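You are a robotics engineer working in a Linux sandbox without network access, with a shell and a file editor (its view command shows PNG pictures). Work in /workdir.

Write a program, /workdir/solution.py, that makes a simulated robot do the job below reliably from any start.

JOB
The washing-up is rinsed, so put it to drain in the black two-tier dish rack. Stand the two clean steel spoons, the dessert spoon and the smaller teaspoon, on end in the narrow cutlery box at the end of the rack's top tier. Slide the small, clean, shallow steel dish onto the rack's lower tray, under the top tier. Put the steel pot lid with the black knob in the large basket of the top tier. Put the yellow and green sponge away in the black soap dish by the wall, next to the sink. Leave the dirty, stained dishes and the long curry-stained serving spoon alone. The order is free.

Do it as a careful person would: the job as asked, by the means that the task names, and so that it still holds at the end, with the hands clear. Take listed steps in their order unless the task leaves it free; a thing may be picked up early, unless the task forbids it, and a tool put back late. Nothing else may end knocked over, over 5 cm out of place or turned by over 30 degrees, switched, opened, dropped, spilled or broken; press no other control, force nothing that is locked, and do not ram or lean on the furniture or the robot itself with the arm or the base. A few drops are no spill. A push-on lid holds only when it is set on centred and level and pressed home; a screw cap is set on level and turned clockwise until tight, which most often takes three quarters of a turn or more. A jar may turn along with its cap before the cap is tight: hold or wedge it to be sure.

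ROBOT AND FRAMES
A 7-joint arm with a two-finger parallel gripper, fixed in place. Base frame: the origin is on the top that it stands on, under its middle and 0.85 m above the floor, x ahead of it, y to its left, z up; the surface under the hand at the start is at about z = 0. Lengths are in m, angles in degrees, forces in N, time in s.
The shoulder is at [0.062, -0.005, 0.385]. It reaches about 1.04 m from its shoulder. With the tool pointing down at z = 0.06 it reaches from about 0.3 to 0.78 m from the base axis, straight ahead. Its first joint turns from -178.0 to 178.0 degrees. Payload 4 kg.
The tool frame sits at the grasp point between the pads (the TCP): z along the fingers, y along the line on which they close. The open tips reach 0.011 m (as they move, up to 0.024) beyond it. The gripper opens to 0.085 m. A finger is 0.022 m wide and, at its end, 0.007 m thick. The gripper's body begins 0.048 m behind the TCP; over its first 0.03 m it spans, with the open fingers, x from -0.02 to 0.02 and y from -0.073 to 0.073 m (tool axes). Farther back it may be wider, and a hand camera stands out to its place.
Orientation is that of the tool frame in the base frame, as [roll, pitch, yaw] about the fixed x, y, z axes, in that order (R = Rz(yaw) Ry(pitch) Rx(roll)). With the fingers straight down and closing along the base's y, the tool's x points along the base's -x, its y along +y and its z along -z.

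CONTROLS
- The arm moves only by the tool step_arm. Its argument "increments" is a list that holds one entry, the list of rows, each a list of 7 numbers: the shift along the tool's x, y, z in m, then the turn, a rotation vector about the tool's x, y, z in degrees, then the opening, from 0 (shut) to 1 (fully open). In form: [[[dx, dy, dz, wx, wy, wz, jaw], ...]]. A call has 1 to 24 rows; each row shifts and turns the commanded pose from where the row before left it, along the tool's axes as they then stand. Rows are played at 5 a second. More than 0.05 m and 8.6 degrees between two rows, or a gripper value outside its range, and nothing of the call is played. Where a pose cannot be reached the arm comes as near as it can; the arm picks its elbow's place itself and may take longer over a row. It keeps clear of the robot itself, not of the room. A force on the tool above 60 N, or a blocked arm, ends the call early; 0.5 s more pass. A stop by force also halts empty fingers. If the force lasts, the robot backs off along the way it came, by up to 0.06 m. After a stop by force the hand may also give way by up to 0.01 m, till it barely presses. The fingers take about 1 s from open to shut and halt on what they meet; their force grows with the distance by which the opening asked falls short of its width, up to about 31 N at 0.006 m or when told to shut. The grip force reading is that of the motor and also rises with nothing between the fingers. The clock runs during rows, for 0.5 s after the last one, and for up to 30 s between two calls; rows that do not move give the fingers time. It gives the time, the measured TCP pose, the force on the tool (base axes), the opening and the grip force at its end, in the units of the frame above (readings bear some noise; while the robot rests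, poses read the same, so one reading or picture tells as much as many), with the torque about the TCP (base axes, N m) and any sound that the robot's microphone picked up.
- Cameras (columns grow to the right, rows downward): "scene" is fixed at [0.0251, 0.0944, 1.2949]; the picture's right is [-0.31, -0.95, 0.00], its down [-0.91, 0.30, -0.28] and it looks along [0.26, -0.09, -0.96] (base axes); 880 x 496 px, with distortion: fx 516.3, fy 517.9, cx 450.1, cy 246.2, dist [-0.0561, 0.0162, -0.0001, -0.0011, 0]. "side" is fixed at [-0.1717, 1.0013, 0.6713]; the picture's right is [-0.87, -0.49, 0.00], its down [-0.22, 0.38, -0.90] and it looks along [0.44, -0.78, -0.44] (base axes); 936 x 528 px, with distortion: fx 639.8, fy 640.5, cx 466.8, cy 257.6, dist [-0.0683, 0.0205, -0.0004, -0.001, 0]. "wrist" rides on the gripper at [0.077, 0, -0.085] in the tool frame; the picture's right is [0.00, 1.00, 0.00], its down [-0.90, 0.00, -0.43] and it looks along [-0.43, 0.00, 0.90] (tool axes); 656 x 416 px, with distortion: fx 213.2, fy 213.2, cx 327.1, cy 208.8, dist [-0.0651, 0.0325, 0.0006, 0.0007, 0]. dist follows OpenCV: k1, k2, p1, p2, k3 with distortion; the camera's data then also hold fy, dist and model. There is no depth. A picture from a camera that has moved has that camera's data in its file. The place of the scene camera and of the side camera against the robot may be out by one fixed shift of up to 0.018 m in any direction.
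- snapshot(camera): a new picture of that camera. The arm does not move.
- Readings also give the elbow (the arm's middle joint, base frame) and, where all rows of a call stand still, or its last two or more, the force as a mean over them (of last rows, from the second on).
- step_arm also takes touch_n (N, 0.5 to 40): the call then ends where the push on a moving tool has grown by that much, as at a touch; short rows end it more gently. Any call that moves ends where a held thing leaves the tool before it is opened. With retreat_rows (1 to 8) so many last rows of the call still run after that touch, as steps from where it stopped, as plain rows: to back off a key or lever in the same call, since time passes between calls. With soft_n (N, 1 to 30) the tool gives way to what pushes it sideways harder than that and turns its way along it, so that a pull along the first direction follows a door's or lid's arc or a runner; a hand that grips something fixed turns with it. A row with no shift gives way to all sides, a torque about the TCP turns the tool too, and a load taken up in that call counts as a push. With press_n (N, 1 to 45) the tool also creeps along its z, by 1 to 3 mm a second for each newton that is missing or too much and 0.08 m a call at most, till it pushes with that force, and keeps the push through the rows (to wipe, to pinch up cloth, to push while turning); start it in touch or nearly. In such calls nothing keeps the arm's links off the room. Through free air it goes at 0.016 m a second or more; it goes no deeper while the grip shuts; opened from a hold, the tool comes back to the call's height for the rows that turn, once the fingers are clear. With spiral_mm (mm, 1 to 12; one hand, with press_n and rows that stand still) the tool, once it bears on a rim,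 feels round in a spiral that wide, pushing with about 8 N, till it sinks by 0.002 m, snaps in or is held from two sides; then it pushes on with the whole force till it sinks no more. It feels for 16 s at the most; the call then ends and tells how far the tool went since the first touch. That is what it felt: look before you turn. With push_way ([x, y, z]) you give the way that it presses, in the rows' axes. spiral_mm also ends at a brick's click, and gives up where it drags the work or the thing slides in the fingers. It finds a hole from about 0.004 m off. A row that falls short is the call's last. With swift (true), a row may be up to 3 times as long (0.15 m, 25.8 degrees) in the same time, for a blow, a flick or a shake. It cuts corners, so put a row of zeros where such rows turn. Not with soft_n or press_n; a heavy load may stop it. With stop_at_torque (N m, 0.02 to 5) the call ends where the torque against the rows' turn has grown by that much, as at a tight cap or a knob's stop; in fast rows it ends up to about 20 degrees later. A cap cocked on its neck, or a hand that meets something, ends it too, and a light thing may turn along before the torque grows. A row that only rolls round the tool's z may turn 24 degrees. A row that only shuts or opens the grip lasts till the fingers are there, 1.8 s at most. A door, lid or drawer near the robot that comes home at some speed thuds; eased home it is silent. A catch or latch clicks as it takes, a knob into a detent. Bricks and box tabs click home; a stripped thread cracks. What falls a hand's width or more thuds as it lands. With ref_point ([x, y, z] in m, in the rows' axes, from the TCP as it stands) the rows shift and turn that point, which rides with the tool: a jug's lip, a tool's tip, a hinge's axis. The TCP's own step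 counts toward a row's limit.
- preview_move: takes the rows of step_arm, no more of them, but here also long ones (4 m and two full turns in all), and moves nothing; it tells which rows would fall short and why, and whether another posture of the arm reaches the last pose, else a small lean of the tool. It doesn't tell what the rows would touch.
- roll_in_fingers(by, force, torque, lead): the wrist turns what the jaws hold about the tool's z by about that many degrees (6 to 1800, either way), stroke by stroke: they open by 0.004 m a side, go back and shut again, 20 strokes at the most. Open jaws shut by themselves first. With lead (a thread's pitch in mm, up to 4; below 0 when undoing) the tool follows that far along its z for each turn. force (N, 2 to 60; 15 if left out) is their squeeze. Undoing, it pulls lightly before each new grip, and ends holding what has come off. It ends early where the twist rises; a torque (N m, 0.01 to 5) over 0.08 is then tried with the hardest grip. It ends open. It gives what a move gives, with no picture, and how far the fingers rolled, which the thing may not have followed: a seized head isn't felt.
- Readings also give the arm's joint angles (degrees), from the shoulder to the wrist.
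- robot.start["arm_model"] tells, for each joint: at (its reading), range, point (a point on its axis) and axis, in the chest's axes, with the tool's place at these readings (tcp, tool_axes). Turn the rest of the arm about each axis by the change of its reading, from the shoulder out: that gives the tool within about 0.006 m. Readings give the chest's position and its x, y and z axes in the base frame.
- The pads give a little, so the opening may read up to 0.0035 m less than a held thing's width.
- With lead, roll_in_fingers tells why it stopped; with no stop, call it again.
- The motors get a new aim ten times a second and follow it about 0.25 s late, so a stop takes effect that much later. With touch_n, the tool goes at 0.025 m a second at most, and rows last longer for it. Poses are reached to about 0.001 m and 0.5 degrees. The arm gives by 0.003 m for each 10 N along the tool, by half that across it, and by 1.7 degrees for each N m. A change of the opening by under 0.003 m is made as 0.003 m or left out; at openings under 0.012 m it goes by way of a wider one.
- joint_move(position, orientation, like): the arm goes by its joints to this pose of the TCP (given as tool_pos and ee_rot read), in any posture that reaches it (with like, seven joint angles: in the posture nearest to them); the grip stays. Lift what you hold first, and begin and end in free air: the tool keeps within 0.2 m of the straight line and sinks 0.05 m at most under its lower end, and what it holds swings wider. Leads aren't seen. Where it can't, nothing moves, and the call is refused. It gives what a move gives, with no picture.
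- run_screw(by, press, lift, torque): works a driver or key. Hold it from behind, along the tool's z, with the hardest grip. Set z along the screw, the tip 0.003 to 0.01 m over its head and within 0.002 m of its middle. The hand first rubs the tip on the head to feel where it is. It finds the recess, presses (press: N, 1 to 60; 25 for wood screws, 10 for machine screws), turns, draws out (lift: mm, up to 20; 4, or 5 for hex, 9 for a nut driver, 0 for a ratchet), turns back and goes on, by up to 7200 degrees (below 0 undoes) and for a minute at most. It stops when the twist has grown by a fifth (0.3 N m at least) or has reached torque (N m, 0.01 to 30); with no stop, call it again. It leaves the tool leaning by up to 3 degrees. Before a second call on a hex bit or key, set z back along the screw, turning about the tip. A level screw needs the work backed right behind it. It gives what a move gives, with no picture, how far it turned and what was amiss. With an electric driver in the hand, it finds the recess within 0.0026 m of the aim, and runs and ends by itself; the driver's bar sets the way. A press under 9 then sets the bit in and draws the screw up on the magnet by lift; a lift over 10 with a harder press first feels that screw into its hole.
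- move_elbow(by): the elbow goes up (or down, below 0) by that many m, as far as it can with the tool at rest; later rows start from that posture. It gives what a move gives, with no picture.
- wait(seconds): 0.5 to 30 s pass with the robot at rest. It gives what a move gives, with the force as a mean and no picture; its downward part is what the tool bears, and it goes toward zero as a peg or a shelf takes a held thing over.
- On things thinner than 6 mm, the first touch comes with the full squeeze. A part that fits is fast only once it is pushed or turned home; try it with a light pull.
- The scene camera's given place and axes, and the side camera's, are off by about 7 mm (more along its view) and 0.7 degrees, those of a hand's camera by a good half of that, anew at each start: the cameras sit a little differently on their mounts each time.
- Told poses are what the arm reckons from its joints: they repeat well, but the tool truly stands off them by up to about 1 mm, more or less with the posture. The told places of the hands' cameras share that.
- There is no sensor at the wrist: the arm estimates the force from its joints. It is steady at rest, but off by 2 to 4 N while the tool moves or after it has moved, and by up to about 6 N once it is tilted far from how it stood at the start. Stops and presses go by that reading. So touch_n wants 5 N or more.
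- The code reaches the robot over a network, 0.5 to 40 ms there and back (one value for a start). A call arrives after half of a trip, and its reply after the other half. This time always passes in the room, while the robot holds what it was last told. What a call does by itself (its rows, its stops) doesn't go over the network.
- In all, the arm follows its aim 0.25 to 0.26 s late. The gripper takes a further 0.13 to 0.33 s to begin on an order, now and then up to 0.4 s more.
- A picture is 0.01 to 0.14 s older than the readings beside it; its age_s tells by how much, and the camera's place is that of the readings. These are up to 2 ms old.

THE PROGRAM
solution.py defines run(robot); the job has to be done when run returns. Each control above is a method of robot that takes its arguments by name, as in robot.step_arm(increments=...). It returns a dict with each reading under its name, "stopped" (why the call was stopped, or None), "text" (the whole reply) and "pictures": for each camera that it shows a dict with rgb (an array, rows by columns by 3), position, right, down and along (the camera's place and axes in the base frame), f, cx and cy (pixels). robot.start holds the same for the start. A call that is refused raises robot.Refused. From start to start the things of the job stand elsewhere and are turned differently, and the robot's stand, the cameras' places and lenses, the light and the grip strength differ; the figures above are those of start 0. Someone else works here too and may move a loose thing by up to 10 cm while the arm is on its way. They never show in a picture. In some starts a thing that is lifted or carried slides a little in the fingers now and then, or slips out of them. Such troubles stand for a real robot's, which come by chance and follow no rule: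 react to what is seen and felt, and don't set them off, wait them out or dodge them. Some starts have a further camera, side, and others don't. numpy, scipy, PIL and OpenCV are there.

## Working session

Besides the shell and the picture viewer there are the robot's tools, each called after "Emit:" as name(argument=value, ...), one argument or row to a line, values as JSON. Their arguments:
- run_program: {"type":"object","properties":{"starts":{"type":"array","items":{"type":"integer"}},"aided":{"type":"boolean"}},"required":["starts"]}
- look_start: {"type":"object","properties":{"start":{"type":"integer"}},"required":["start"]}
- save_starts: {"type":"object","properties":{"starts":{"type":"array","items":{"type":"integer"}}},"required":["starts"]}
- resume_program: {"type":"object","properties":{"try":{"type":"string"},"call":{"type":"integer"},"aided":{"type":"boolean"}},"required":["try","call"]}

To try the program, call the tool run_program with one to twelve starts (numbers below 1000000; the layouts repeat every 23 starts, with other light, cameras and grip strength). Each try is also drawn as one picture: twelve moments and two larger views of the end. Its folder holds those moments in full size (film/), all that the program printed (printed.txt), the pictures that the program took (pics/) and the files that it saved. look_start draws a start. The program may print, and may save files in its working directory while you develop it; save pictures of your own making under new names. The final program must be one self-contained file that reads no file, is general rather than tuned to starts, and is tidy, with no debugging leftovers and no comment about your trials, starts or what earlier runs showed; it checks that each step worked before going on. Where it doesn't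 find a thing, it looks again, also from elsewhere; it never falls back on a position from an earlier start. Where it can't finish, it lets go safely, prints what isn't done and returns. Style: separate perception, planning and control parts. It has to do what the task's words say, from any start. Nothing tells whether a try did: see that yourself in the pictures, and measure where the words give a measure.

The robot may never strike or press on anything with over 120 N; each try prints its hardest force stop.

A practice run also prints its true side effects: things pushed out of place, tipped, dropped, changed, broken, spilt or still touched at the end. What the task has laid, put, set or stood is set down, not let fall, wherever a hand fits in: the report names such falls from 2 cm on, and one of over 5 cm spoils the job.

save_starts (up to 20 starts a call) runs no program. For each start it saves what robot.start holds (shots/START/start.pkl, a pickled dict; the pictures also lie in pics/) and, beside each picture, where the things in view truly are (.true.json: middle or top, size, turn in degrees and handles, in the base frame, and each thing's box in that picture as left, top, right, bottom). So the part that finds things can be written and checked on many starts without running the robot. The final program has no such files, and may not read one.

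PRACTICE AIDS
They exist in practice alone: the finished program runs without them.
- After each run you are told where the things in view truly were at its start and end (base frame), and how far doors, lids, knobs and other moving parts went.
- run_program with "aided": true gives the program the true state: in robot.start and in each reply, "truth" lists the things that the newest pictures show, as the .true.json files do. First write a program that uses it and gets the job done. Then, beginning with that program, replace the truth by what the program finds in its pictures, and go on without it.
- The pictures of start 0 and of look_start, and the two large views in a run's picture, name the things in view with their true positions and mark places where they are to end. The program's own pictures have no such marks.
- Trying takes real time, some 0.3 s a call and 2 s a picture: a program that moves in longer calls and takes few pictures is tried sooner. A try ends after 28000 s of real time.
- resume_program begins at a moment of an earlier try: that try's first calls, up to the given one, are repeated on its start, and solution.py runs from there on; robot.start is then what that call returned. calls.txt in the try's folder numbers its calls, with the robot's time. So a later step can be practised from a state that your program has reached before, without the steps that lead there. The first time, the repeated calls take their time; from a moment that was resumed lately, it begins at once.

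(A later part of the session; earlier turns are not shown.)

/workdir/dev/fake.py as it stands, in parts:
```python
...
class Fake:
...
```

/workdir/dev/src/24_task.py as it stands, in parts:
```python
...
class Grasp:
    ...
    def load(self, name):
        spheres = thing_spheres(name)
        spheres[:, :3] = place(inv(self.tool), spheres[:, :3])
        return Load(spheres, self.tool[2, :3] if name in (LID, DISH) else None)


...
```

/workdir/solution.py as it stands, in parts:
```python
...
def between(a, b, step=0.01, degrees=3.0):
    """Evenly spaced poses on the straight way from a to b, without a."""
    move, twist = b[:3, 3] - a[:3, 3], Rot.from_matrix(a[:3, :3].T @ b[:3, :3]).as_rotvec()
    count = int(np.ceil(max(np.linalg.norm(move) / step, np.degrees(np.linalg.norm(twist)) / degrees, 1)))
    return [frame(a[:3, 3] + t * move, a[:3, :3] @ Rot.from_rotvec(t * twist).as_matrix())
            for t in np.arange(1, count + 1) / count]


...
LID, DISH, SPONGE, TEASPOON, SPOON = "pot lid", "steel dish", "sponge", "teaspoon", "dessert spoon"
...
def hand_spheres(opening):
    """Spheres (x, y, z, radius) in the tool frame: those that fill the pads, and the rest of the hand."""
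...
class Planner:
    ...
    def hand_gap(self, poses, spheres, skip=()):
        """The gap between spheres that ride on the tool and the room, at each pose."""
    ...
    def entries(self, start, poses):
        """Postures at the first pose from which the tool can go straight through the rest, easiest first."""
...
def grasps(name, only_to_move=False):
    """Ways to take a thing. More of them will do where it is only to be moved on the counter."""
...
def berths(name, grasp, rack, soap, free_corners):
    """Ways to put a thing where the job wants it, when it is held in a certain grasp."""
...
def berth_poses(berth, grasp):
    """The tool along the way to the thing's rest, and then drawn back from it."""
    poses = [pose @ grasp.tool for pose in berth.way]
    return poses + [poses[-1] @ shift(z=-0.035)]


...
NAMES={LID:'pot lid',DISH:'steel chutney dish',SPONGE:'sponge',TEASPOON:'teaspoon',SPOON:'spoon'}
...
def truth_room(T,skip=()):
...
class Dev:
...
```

```bash
cd /workdir; cat dev/src/30_arm.py dev/devlib.py dev/mk.sh dev/fake.py dev/t.py dev/cam.py dev/cal.py dev/mont.py
```

```text
# Control: the arm ---------------------------------------------------------------------------------

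class Trouble(Exception):
    """A step did not go as planned."""


class Arm:
    """Moves the robot and keeps track of its readings and of the pose that it was told to hold."""

    def __init__(self, robot, planner):
        self.robot, self.planner = robot, planner
        self.opening = FULL_OPENING
        self.load = Load()
        self.note(robot.start)
        self.aim = self.pose

    def note(self, reply):
        self.pose = frame(reply["tool_pos"], Rot.from_euler("xyz", reply["ee_rot"], degrees=True).as_matrix())
        self.joints = np.radians(reply["joint angles"])
        self.width = reply["grip_width"]
        self.force = np.array(reply["wrist_force"], float)
        self.stopped = reply["stopped"]
        self.reply = reply

    def play(self, rows, **options):
        rows = [[*map(float, row), float(np.clip(self.opening / FULL_OPENING, 0, 1))] for row in rows]
        self.note(self.robot.step_arm(increments=[rows], **options))

    def glide(self, *poses, step=0.025, degrees=5.0, touch=None):
        """Moves straight through the poses. Returns False if a touch or anything else ended it early."""
        way = [self.aim]
        for pose in poses:
            way += between(way[-1], pose, step, degrees)
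        steps = [inv(a) @ b for a, b in zip(way, way[1:])]
        rows = [[*s[:3, 3], *Rot.from_matrix(s[:3, :3]).as_rotvec(degrees=True)] for s in steps]
        for first in range(0, len(rows), 24):
            self.play(rows[first:first + 24], **({"touch_n": touch} if touch else {}))
            if self.stopped:
                self.aim = self.pose
                return False
        self.aim = way[-1]
        return True

    def set_opening(self, opening, rows=1):
        self.opening = opening
        self.play([[0] * 6] * rows)
        if self.stopped:
            self.aim = self.pose

    def travel(self, goal):
        """Goes to a posture through free air."""
        for attempt in range(3):
            way = self.planner.route(self.joints, goal, self.width, self.load, seed=attempt)
            if way is None:
                continue
            try:
                for q in way:
                    self.swing(q)
                return
            except self.robot.Refused as refusal:
                print("REFUSED", refusal)
                continue
        raise Trouble("no free way was found")

    def swing(self, q):
        """Goes straight in joint space, in parts short enough for the tool not to stray or sink."""
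        kin = self.planner.kin
        tcp = kin.forward(np.linspace(self.joints, q, 11))[0][:, 7]
        stray = np.linalg.norm(tcp - np.linspace(tcp[0], tcp[-1], 11), axis=1).max()
        if stray > 0.1 or tcp[:, 2].min() < min(tcp[0, 2], tcp[-1, 2]) - 0.03:
            self.swing((self.joints + q) / 2)
        pose = kin.pose(q)
        self.note(self.robot.joint_move(
            position=pose[:3, 3].tolist(), like=np.degrees(q).tolist(),
            orientation=Rot.from_matrix(pose[:3, :3]).as_euler("xyz", degrees=True).tolist()))
        self.aim = self.pose if self.stopped else pose
        if self.stopped:
            raise Trouble(self.stopped)

    def reach(self, *poses):
        """Travels to the first pose, in a posture from which the tool can go straight through the rest."""
        postures, _ = self.planner.entries(self.joints, poses)
        if not len(postures):
            raise Trouble("a pose is out of reach")
        self.travel(postures[0])


import pickle
np.set_printoptions(precision=4,suppress=True,linewidth=170)
NAMES={LID:'pot lid',DISH:'steel chutney dish',SPONGE:'sponge',TEASPOON:'teaspoon',SPOON:'spoon'}
def truth_pose(T,n):
    t=T[NAMES[n]]; y=t.get('yaw')
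    if y is None:
        k=np.array(t['corners']);e=max([k[1]-k[0],k[2]-k[1]],key=lambda v:np.hypot(*v[:2]));y=np.degrees(np.arctan2(e[1],e[0]))
    return flat(*t['centre'][:2],0 if n in(LID,DISH) else y)
def truth_room(T,skip=()):
    tray=T['dish rack lower tray']['top']; soap=T['black soap dish']; sx,sy=(soap['top'][:2] if 'top' in soap else np.add(soap['centre'][:2],(0.008,-0.001)))
    room=flat(sx-0.055,sy+0.284); rack=flat(*tray[:2]); I=np.eye(4)
    S=[box('counter',I,(-2,2),(-2,2),(-1,0)),box('wall',room,(0.805,2),(-2,2),(0,2)),box('wall',room,(-2,2),(-2,-0.39),(0,2)),
       box('wall',room,(0.05,0.36),(-2,-0.375),(0.25,0.57)),box('tap',room,(-0.6,-0.2),(-0.4,-0.15),(0,0.45)),
       box('shelf',room,(0.475,1),(0.29,2),(0.675,1)),box('shelf',room,(0.66,1),(0.4,2),(0.59,1)),
       *rack_solids(rack),
       box('soap dish',room,(-0.11,0.203),(-0.383,-0.183),(0,0.05)),drum('bottle',place(room,(-0.017,-0.296,0)),0.03,0,0.17),
       box('dirty',room,(0.36,0.8),(0.68,1.5),(0,0.045)),box('dirty',room,(0.2,0.8),(0.88,1.5),(0,0.15))]
    for n in NAMES:
        if NAMES[n] in T and n not in skip and T[NAMES[n]]['centre'][2]<0.03: S+=thing_solids(n,truth_pose(T,n))
    return S
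class Dev:
    def __init__(s,robot):
        s.r=robot; s.K=Kinematics(robot.start); s.P=Planner(s.K); s.a=Arm(robot,s.P); s.shots=[]; s.T={}
        s.upd(robot.start); s.P.solids=truth_room(s.T); s.soap=flat(*s.T['black soap dish']['top'][:2]); s.S=Strategy(s.P); s.rack=flat(*s.T['dish rack lower tray']['top'][:2])
    def upd(s,o):
        for t in o.get('truth') or []: s.T[t['name']]=t
    def shot(s,cam='wrist',tag=''):
        o=s.r.snapshot(camera=cam); s.upd(o)
        s.shots.append(dict(pic=o['pictures'][cam],tag=tag,cam=cam,pose=s.a.pose.copy(),truth=o.get('truth'),w=s.a.width)); return o
    def say(s,tag,*names):
        o=s.a.reply; s.upd(o)
        print(tag,'t',o['time'],o['tool_pos'],o['ee_rot'],'F',o['wrist_force'],'w',o['grip_width'],o['gripper_force'],(o['stopped'] or '')[:110],o.get('sound',''))
        for n in names: print('     ',{k:v for k,v in s.T[n].items() if k not in('box','size')})
    def dump(s): pickle.dump(s.shots,open('shots.pkl','wb'))
#!/bin/bash
cd /workdir; cat dev/src/00_head.py dev/src/2*.py dev/src/30_arm.py dev/devlib.py "$@" > solution.py
"""kinematic stand-in for the robot: dry runs of planning code"""
import pickle,json,numpy as np,sys,time
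from scipy.spatial.transform import Rotation as Rot
class Fake:
    class Refused(Exception): pass
    def __init__(s,i,M):
        s.M=M; s.start=pickle.load(open(f'/workdir/shots/{i}/start.pkl','rb')); T={}
        for c in s.start['pictures']:
            for t in json.load(open(f'/workdir/shots/{i}/pics/000_{c}.true.json'))['things']: T[t['name']]=t
        s.start['truth']=list(T.values()); s.K=M['Kinematics'](s.start); s.q=np.radians(s.start['joint angles']); s.w=0.085; s.t=0; s.verbose=True
    def rep(s):
        p=s.K.pose(s.q)
        return dict(tool_pos=list(np.round(p[:3,3],4)),ee_rot=list(np.round(Rot.from_matrix(p[:3,:3]).as_euler('xyz',degrees=True),2)),grip_width=s.w,gripper_force=0,wrist_force=[0,0,0],torque=[0,0,0],stopped=None,time=round(s.t,1),truth=s.start['truth'],**{'joint angles':list(np.degrees(s.q))})
    def joint_move(s,position,orientation,like):
        d=np.abs(np.array(like)-np.degrees(s.q)).max(); s.t+=0.9+d/20; s.q=np.radians(like)
        if s.verbose: print('   jm',np.round(position,2),np.round(like),'travel',round(d))
        return s.rep()
    def step_arm(s,increments,**k):
        p=s.K.pose(s.q)
        for r in increments[0]:
            p=p@s.M['frame'](r[:3],Rot.from_rotvec(r[3:6],degrees=True).as_matrix()); q,m=s.K.follow(s.q,p,4); s.q=q[0]; s.w=r[6]*0.085; s.t+=0.2
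            if m[0]>0.002 or s.K.slack(s.q)<0: print('   !! short',m,np.degrees(s.q).round())
        s.t+=0.5; return s.rep()
    def snapshot(s,camera): return dict(s.rep(),pictures=s.start['pictures'])
if __name__=='__main__':
    import os; M={}; exec(compile(open('/workdir/solution.py').read(),'solution.py','exec'),M); os.chdir('/tmp')
    for i in sys.argv[1:]:
        t=time.time(); r=Fake(int(i),M); M['run'](r); print('start',i,'cpu',round(time.time()-t,1),'sim',round(r.t))
import sys,time; sys.path.insert(0,'dev')
M={}; exec(open('solution.py').read(),M); globals().update(M)
from fake import Fake
def tb(g):
    R=(g.tool@hand())[:3,:3]; e=Rot.from_matrix(R).as_euler('ZXY',degrees=True); return tuple(int(round(v)) for v in (e[0],-e[2],e[1]))
for i in range(23):
    d=Dev(Fake(i,M)); gone=[]; out=[]; t=time.time()
    for n in (LID,DISH,SPONGE,TEASPOON,SPOON):
        d.P.solids=truth_room(d.T,gone); pose=truth_pose(d.T,n); res=None; npick=0; bad=set()
        for g in grasps(n):
            key=(tb(g)[1:] if n in(LID,DISH) else id(g))
            if key in bad: continue
            q=d.S.pick_postures(n,pose,g,d.a.joints)
            if not len(q): continue
            npick+=1
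            for b in berths(n,g,d.rack,d.soap,(-1,1)):
                q2=d.S.berth_postures(n,b,g,q[0])
                if len(q2): res=(g,b); break
            if res: break
            bad.add(key)
        if res:
            r=inv(d.rack)@b.way[-1]
            out.append(f'{tb(g)}'+(f'@{r[0,3]:.3f},{r[1,3]:.2f},{yaw_of(r@g.tool@hand()):.0f}' if n==DISH else ''))
        else: out.append(f'NONE({npick})')
        gone.append(n)
    print(i,*out,round(time.time()-t,1),sep=' | ')
import numpy as np,cv2,json,pickle
class Cam:
    def __init__(s,p):
        s.rgb=p.get('rgb'); s.c=np.array(p['position'],float); s.A=np.array([p['right'],p['down'],p['along']],float)
        s.K=np.array([[p['f'],0,p['cx']],[0,p.get('fy',p['f']),p['cy']],[0,0,1.]]); s.d=np.array(p.get('dist',[0]*5),float)
    def proj(s,P):
        P=np.asarray(P,float); q=(P-s.c)@s.A.T; z=np.maximum(q[...,2],1e-6); x=q[...,0]/z;y=q[...,1]/z
        r2=x*x+y*y;k1,k2,p1,p2,k3=s.d; g=1+k1*r2+k2*r2*r2+k3*r2**3
        return np.stack([(x*g+2*p1*x*y+p2*(r2+2*x*x))*s.K[0,0]+s.K[0,2],(y*g+p1*(r2+2*y*y)+2*p2*x*y)*s.K[1,1]+s.K[1,2]],-1)
    def ray(s,uv):
        n=cv2.undistortPointsIter(np.array(uv,float).reshape(-1,1,2),s.K,s.d,None,None,(3,50,1e-9)).reshape(-1,2)
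        d=np.c_[n,np.ones(len(n))]@s.A; return d/np.linalg.norm(d,axis=1,keepdims=True)
    def hit(s,uv,z=0,axis=2):
        d=s.ray(uv); return s.c+d*((z-s.c[axis])/d[:,axis])[:,None]
    def ortho(s,x0,x1,y0,y1,z,res,img=None):
        X,Y=np.meshgrid(np.arange(x1,x0,-res),np.arange(y1,y0,-res),indexing='ij')
        uv=s.proj(np.stack([X,Y,np.full_like(X,z)],-1)).astype(np.float32)
        return cv2.remap(s.rgb if img is None else img,uv[...,0],uv[...,1],cv2.INTER_LINEAR)
def load(f):
    p=json.load(open(f+'.json')); p['rgb']=cv2.imread(f+'.png')[...,::-1].copy(); return Cam(p)
def tri(obs):
    A=np.zeros((3,3));b=np.zeros(3);L=[]
    for c,uv in obs:
        d=c.ray(uv)[0];M=np.eye(3)-np.outer(d,d);A+=M;b+=M@c.c;L.append((M,c.c))
    P=np.linalg.solve(A,b); return np.round(P,4),np.round([np.linalg.norm(M@(P-c)) for M,c in L],4)
def gam(i,g=0.55): return (255*(i/255.)**g).astype(np.uint8)
def save(f,rgb): cv2.imwrite(f,rgb[...,::-1])
import sys; sys.path.insert(0,'dev')
from cam import *
from scipy.optimize import least_squares
from scipy.spatial.transform import Rotation as Rot
import time
def matches(cams,res=0.001,box=(0.2,0.78,0.15,0.7)):
    x0,x1,y0,y1=box
    X,Y=np.meshgrid(np.arange(x1,x0,-res),np.arange(y1,y0,-res),indexing='ij'); P=np.stack([X,Y,0*X],-1)
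    O=[];M=[]
    for c in cams:
        uv=c.proj(P).astype(np.float32); g=np.log(cv2.cvtColor(c.rgb,cv2.COLOR_RGB2GRAY).astype(np.float32)+8)
        o=cv2.remap(g,uv[...,0],uv[...,1],cv2.INTER_LINEAR); o=cv2.GaussianBlur(o,(0,0),1)-cv2.GaussianBlur(o,(0,0),5)
        O.append(o); M.append((uv[...,0]>2)&(uv[...,0]<653)&(uv[...,1]>2)&(uv[...,1]<240+np.clip(70-abs(uv[...,0]-327),0,1)*100)&((P-c.c)@c.A[2]>0.05))
    out=[];h=16;s=16
    for a in range(len(cams)):
      for b in range(a+1,len(cams)):
        m=cv2.erode((M[a]&M[b]).astype(np.uint8),np.ones((2*h+1,2*h+1)))
        for i in range(h+s,X.shape[0]-h-s-1,24):
          for j in range(h+s,X.shape[1]-h-s-1,24):
            if not m[i,j]: continue
            r=cv2.matchTemplate(O[b][i-h-s:i+h+s+1,j-h-s:j+h+s+1],O[a][i-h:i+h+1,j-h:j+h+1],cv2.TM_CCOEFF_NORMED)
            u,v=np.unravel_index(r.argmax(),r.shape)
            if r[u,v]<0.7 or min(u,v)==0 or max(u,v)==2*s: continue
            du=0.5*(r[u-1,v]-r[u+1,v])/(r[u-1,v]-2*r[u,v]+r[u+1,v]); dv=0.5*(r[u,v-1]-r[u,v+1])/(r[u,v-1]-2*r[u,v]+r[u,v+1])
            out.append((a,b,cams[a].proj(P[i,j]),cams[b].proj(P[i,j]-res*np.array([u+du-s,v+dv-s,0]))))
    return out
def fit(cams,m,intr=False,z=False):
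    a=np.array([k[0] for k in m]);b=np.array([k[1] for k in m]);ua=np.array([k[2] for k in m]);ub=np.array([k[3] for k in m])
    C=np.array([c.c for c in cams]);A=np.array([c.A for c in cams])
    def pts(x,i,uv):
        K=cams[0].K.copy();d=cams[0].d.copy()
        if intr: K[0,0]+=x[7];K[1,1]+=x[7];K[0,2]+=x[8];K[1,2]+=x[9];d[0]+=x[10]
        n=cv2.undistortPointsIter(uv.reshape(-1,1,2),K,d,None,None,(3,50,1e-9)).reshape(-1,2)
        r=np.einsum('ni,nij->nj',Rot.from_rotvec(x[3:6]).apply(np.c_[n,np.ones(len(n))]),A[i]); c=C[i]+np.einsum('i,nij->nj',x[:3],A[i])
        return (c+r*(((x[6] if z else 0)-c[:,2])/r[:,2])[:,None])[:,:2]
    f=lambda x: np.r_[(pts(x,a,ua)-pts(x,b,ub)).ravel(),1e-6*x]
    r=least_squares(f,np.zeros(11),loss='cauchy',f_scale=0.0007,x_scale=[1e-3]*7+[1,1,1,.01])
    print(len(m),'before',np.median(abs(f(np.zeros(11))))*1000,'after',np.median(abs(r.fun))*1000,'t',np.round(r.x[:3]*1000,2),'r',np.round(np.degrees(r.x[3:6]),2),'z',round(r.x[6]*1000,2),np.round(r.x[7:],3))
    return r.x
def fixed(c,x):
    c=Cam(dict(position=c.c+x[:3]@c.A,right=[0]*3,down=[0]*3,along=[0]*3,f=c.K[0,0],cx=c.K[0,2],cy=c.K[1,2],dist=c.d,rgb=c.rgb)) if 0 else __import__('copy').copy(c)
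    c.c=c.c+x[:3]@c.A; c.A=Rot.from_rotvec(x[3:6]).as_matrix().T@c.A; return c
if __name__=='__main__':
    S=[s for s in pickle.load(open('runs/004_start0/shots.pkl','rb')) if s['tag']=='cal']
    cams=[Cam(s['pic']) for s in S]
    t=time.time(); m=matches(cams); print(time.time()-t)
    fit(cams,m); fit(cams,m,z=True); x=fit(cams,m,True,True)
    x=fit(cams,m); np.save('dev/he0.npy',x)
    S=pickle.load(open('runs/003_start0/shots.pkl','rb'))[:7]
    cams=[Cam(s['pic']) for s in S]; m=matches(cams); fit(cams,m)
import sys,cv2,numpy as np
def mont(files,out,cols=2,scale=1.0,labels=None):
    ims=[cv2.imread(f) if isinstance(f,str) else f for f in files]
    ims=[cv2.resize(i,None,fx=scale,fy=scale,interpolation=cv2.INTER_AREA if scale<1 else cv2.INTER_CUBIC) for i in ims]
    H=max(i.shape[0] for i in ims);W=max(i.shape[1] for i in ims)
    rows=(len(ims)+cols-1)//cols
    M=np.zeros((rows*H,cols*W,3),np.uint8)
    for k,i in enumerate(ims):
        r,c=divmod(k,cols); M[r*H:r*H+i.shape[0],c*W:c*W+i.shape[1]]=i
        if labels: cv2.putText(M,str(labels[k]),(c*W+4,r*H+16),0,0.55,(0,255,255),2)
    cv2.imwrite(out,M)
if __name__=='__main__':
    mont(sys.argv[4:],sys.argv[1],int(sys.argv[2]),float(sys.argv[3]))
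```

View /workdir/start0/pics/000_scene.png

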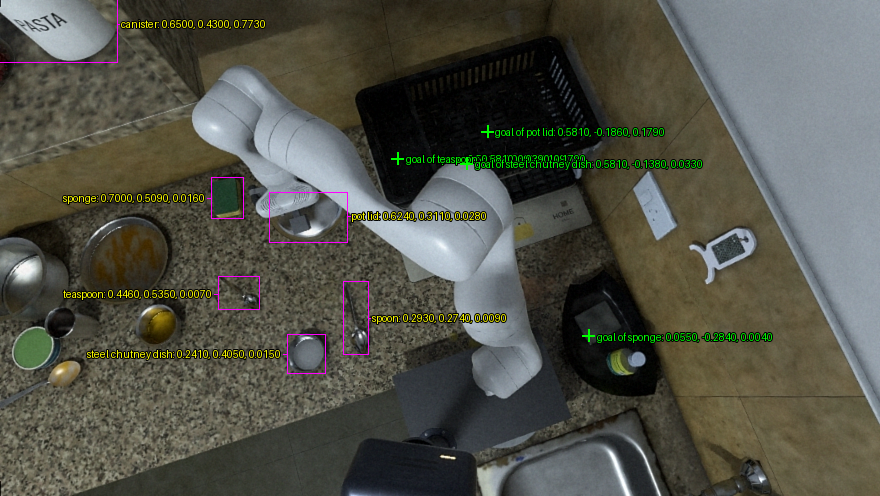

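View /workdir/start0/pics/000_side.png

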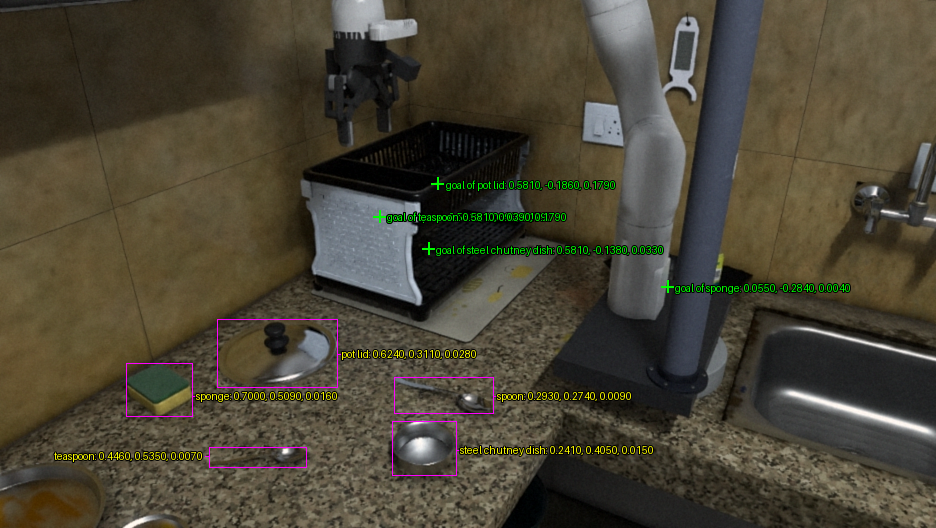

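```bash
cd /workdir; ls runs runs/*; cat shots/0/pics/000_scene.true.json | python3 -c "
import json,sys
d=json.load(sys.stdin)
for t in d['things']: print({k:v for k,v in t.items() if k!='box'})
print({k:v for k,v in d.items() if k!='things'})"
```

```text
runs:
003_start0
004_start0
005_start0

runs/003_start0:
calls.txt
film
film.png
pics
printed.txt
shots.pkl
solution.py

runs/004_start0:
calls.txt
film
film.png
pics
printed.txt
shots.pkl
solution.py

runs/005_start0:
calls.txt
film
film.png
pics
printed.txt
shots.pkl
solution.py
{'name': 'spoon', 'centre': [0.293, 0.274, 0.009], 'size': [0.189, 0.039, 0.018], 'yaw': 179.0, 'tilt': 0, 'foot_top_z': [0.0, 0.018], 'handles': [[0.319, 0.274, 0.008]]}
{'name': 'dish rack cutlery box', 'top': [0.581, 0.039, 0.179], 'size': [0.236, 0.084], 'yaw': 180.0}
{'name': 'teaspoon', 'centre': [0.446, 0.535, 0.007], 'size': [0.14, 0.029, 0.014], 'yaw': -144.0, 'tilt': 0, 'foot_top_z': [0.0, 0.014], 'handles': [[0.462, 0.546, 0.007]]}
{'name': 'steel chutney dish', 'centre': [0.241, 0.405, 0.015], 'size': [0.092, 0.09, 0.03], 'yaw': 68.0, 'tilt': 0, 'foot_top_z': [0.0, 0.03]}
{'name': 'dish rack lower tray', 'top': [0.581, -0.138, 0.033], 'size': [0.25, 0.44], 'yaw': 180.0}
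{'name': 'pot lid', 'centre': [0.624, 0.311, 0.028], 'size': [0.216, 0.216, 0.056], 'yaw': 101.0, 'tilt': 0, 'foot_top_z': [0.0, 0.056], 'handles': [[0.624, 0.311, 0.049]]}
{'name': 'dish rack top basket', 'top': [0.581, -0.186, 0.179], 'size': [0.236, 0.34], 'yaw': 180.0}
{'name': 'sponge', 'centre': [0.7, 0.509, 0.016], 'corners': [[0.741, 0.474, 0.003], [0.748, 0.534, 0.003], [0.659, 0.544, 0.029], [0.652, 0.484, 0.003]], 'top_z': 0.032}
{'name': 'black soap dish', 'top': [0.055, -0.284, 0.004], 'size': [0.19, 0.116], 'yaw': 180.0}
{'name': 'canister', 'centre': [0.65, 0.43, 0.773], 'size': [0.106, 0.106, 0.135], 'yaw': -97.0, 'tilt': 0, 'foot_top_z': [0.705, 0.84]}
{'time_s': 0.0}
```

```bash
cd /workdir; cat > dev/t2.py <<'E'
import sys,time; sys.path.insert(0,'dev')
M={}; exec(open('solution.py').read(),M); globals().update(M)
from fake import Fake
d=Dev(Fake(0,M)); d.P.solids=truth_room(d.T,list(NAMES))
for n in (TEASPOON,SPOON):
  g=grasps(n)[0]
  print(n,g.tool)
  for b in berths(n,g,d.rack,d.soap,(-1,1)):
    poses=berth_poses(b,g); pads,body=hand_spheres(g.opening)
    way=[poses[0]]+between(poses[0],poses[1])
    print(np.round(poses[1][:3,3],3),poses[1][:3,2].round(2),poses[1][:3,0].round(2),'body',d.P.hand_gap(way,body,(n,)).min().round(4),'pads',d.P.hand_gap(way,pads,(n,)).min().round(4),'load',d.P.hand_gap(way,g.load(n).spheres,(n,'tier floor')).min().round(4),len(d.P.entries(d.a.joints,poses)[0]))
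E
python3 dev/t2.py
```

```text
teaspoon [[ 0.7071 -0.      0.7071 -0.0309]
 [-0.     -1.     -0.      0.    ]
 [ 0.7071  0.     -0.7071  0.0256]
 [ 0.      0.      0.      1.    ]]
[0.48  0.021 0.281] [-0.4  -0.4  -0.83] [ 0.59  0.59 -0.56] body 0.0165 pads -0.0055 load 0.0037 15
[0.682 0.021 0.281] [ 0.4  -0.4  -0.83] [-0.59  0.59 -0.56] body 0.0165 pads -0.0055 load 0.0037 25
[0.48  0.022 0.281] [-0.46 -0.32 -0.83] [ 0.68  0.48 -0.56] body 0.0177 pads -0.006 load 0.0044 11
[0.481 0.021 0.281] [-0.32 -0.46 -0.83] [ 0.48  0.68 -0.56] body 0.0139 pads -0.0041 load 0.0032 17
[0.681 0.021 0.281] [ 0.32 -0.46 -0.83] [-0.48  0.68 -0.56] body 0.0139 pads -0.0041 load 0.0032 24
[0.682 0.022 0.281] [ 0.46 -0.32 -0.83] [-0.68  0.48 -0.56] body 0.0177 pads -0.006 load 0.0044 23
dessert spoon [[ 0.7071 -0.      0.7071 -0.0378]
 [-0.     -1.     -0.      0.    ]
 [ 0.7071  0.     -0.7071  0.0256]
 [ 0.      0.      0.      1.    ]]
[0.473 0.014 0.311] [-0.4  -0.4  -0.83] [ 0.59  0.59 -0.56] body 0.0419 pads 0.013 load -0.0012 11
[0.689 0.014 0.311] [ 0.4  -0.4  -0.83] [-0.59  0.59 -0.56] body 0.0419 pads 0.013 load -0.0012 25
[0.472 0.016 0.311] [-0.46 -0.32 -0.83] [ 0.68  0.48 -0.56] body 0.0428 pads 0.013 load 0.0 0
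[0.475 0.013 0.311] [-0.32 -0.46 -0.83] [ 0.48  0.68 -0.56] body 0.0413 pads 0.013 load -0.0017 15
[0.687 0.013 0.311] [ 0.32 -0.46 -0.83] [-0.48  0.68 -0.56] body 0.0413 pads 0.013 load -0.0017 24
[0.69  0.016 0.311] [ 0.46 -0.32 -0.83] [-0.68  0.48 -0.56] body 0.0428 pads 0.013 load 0.0 23
```

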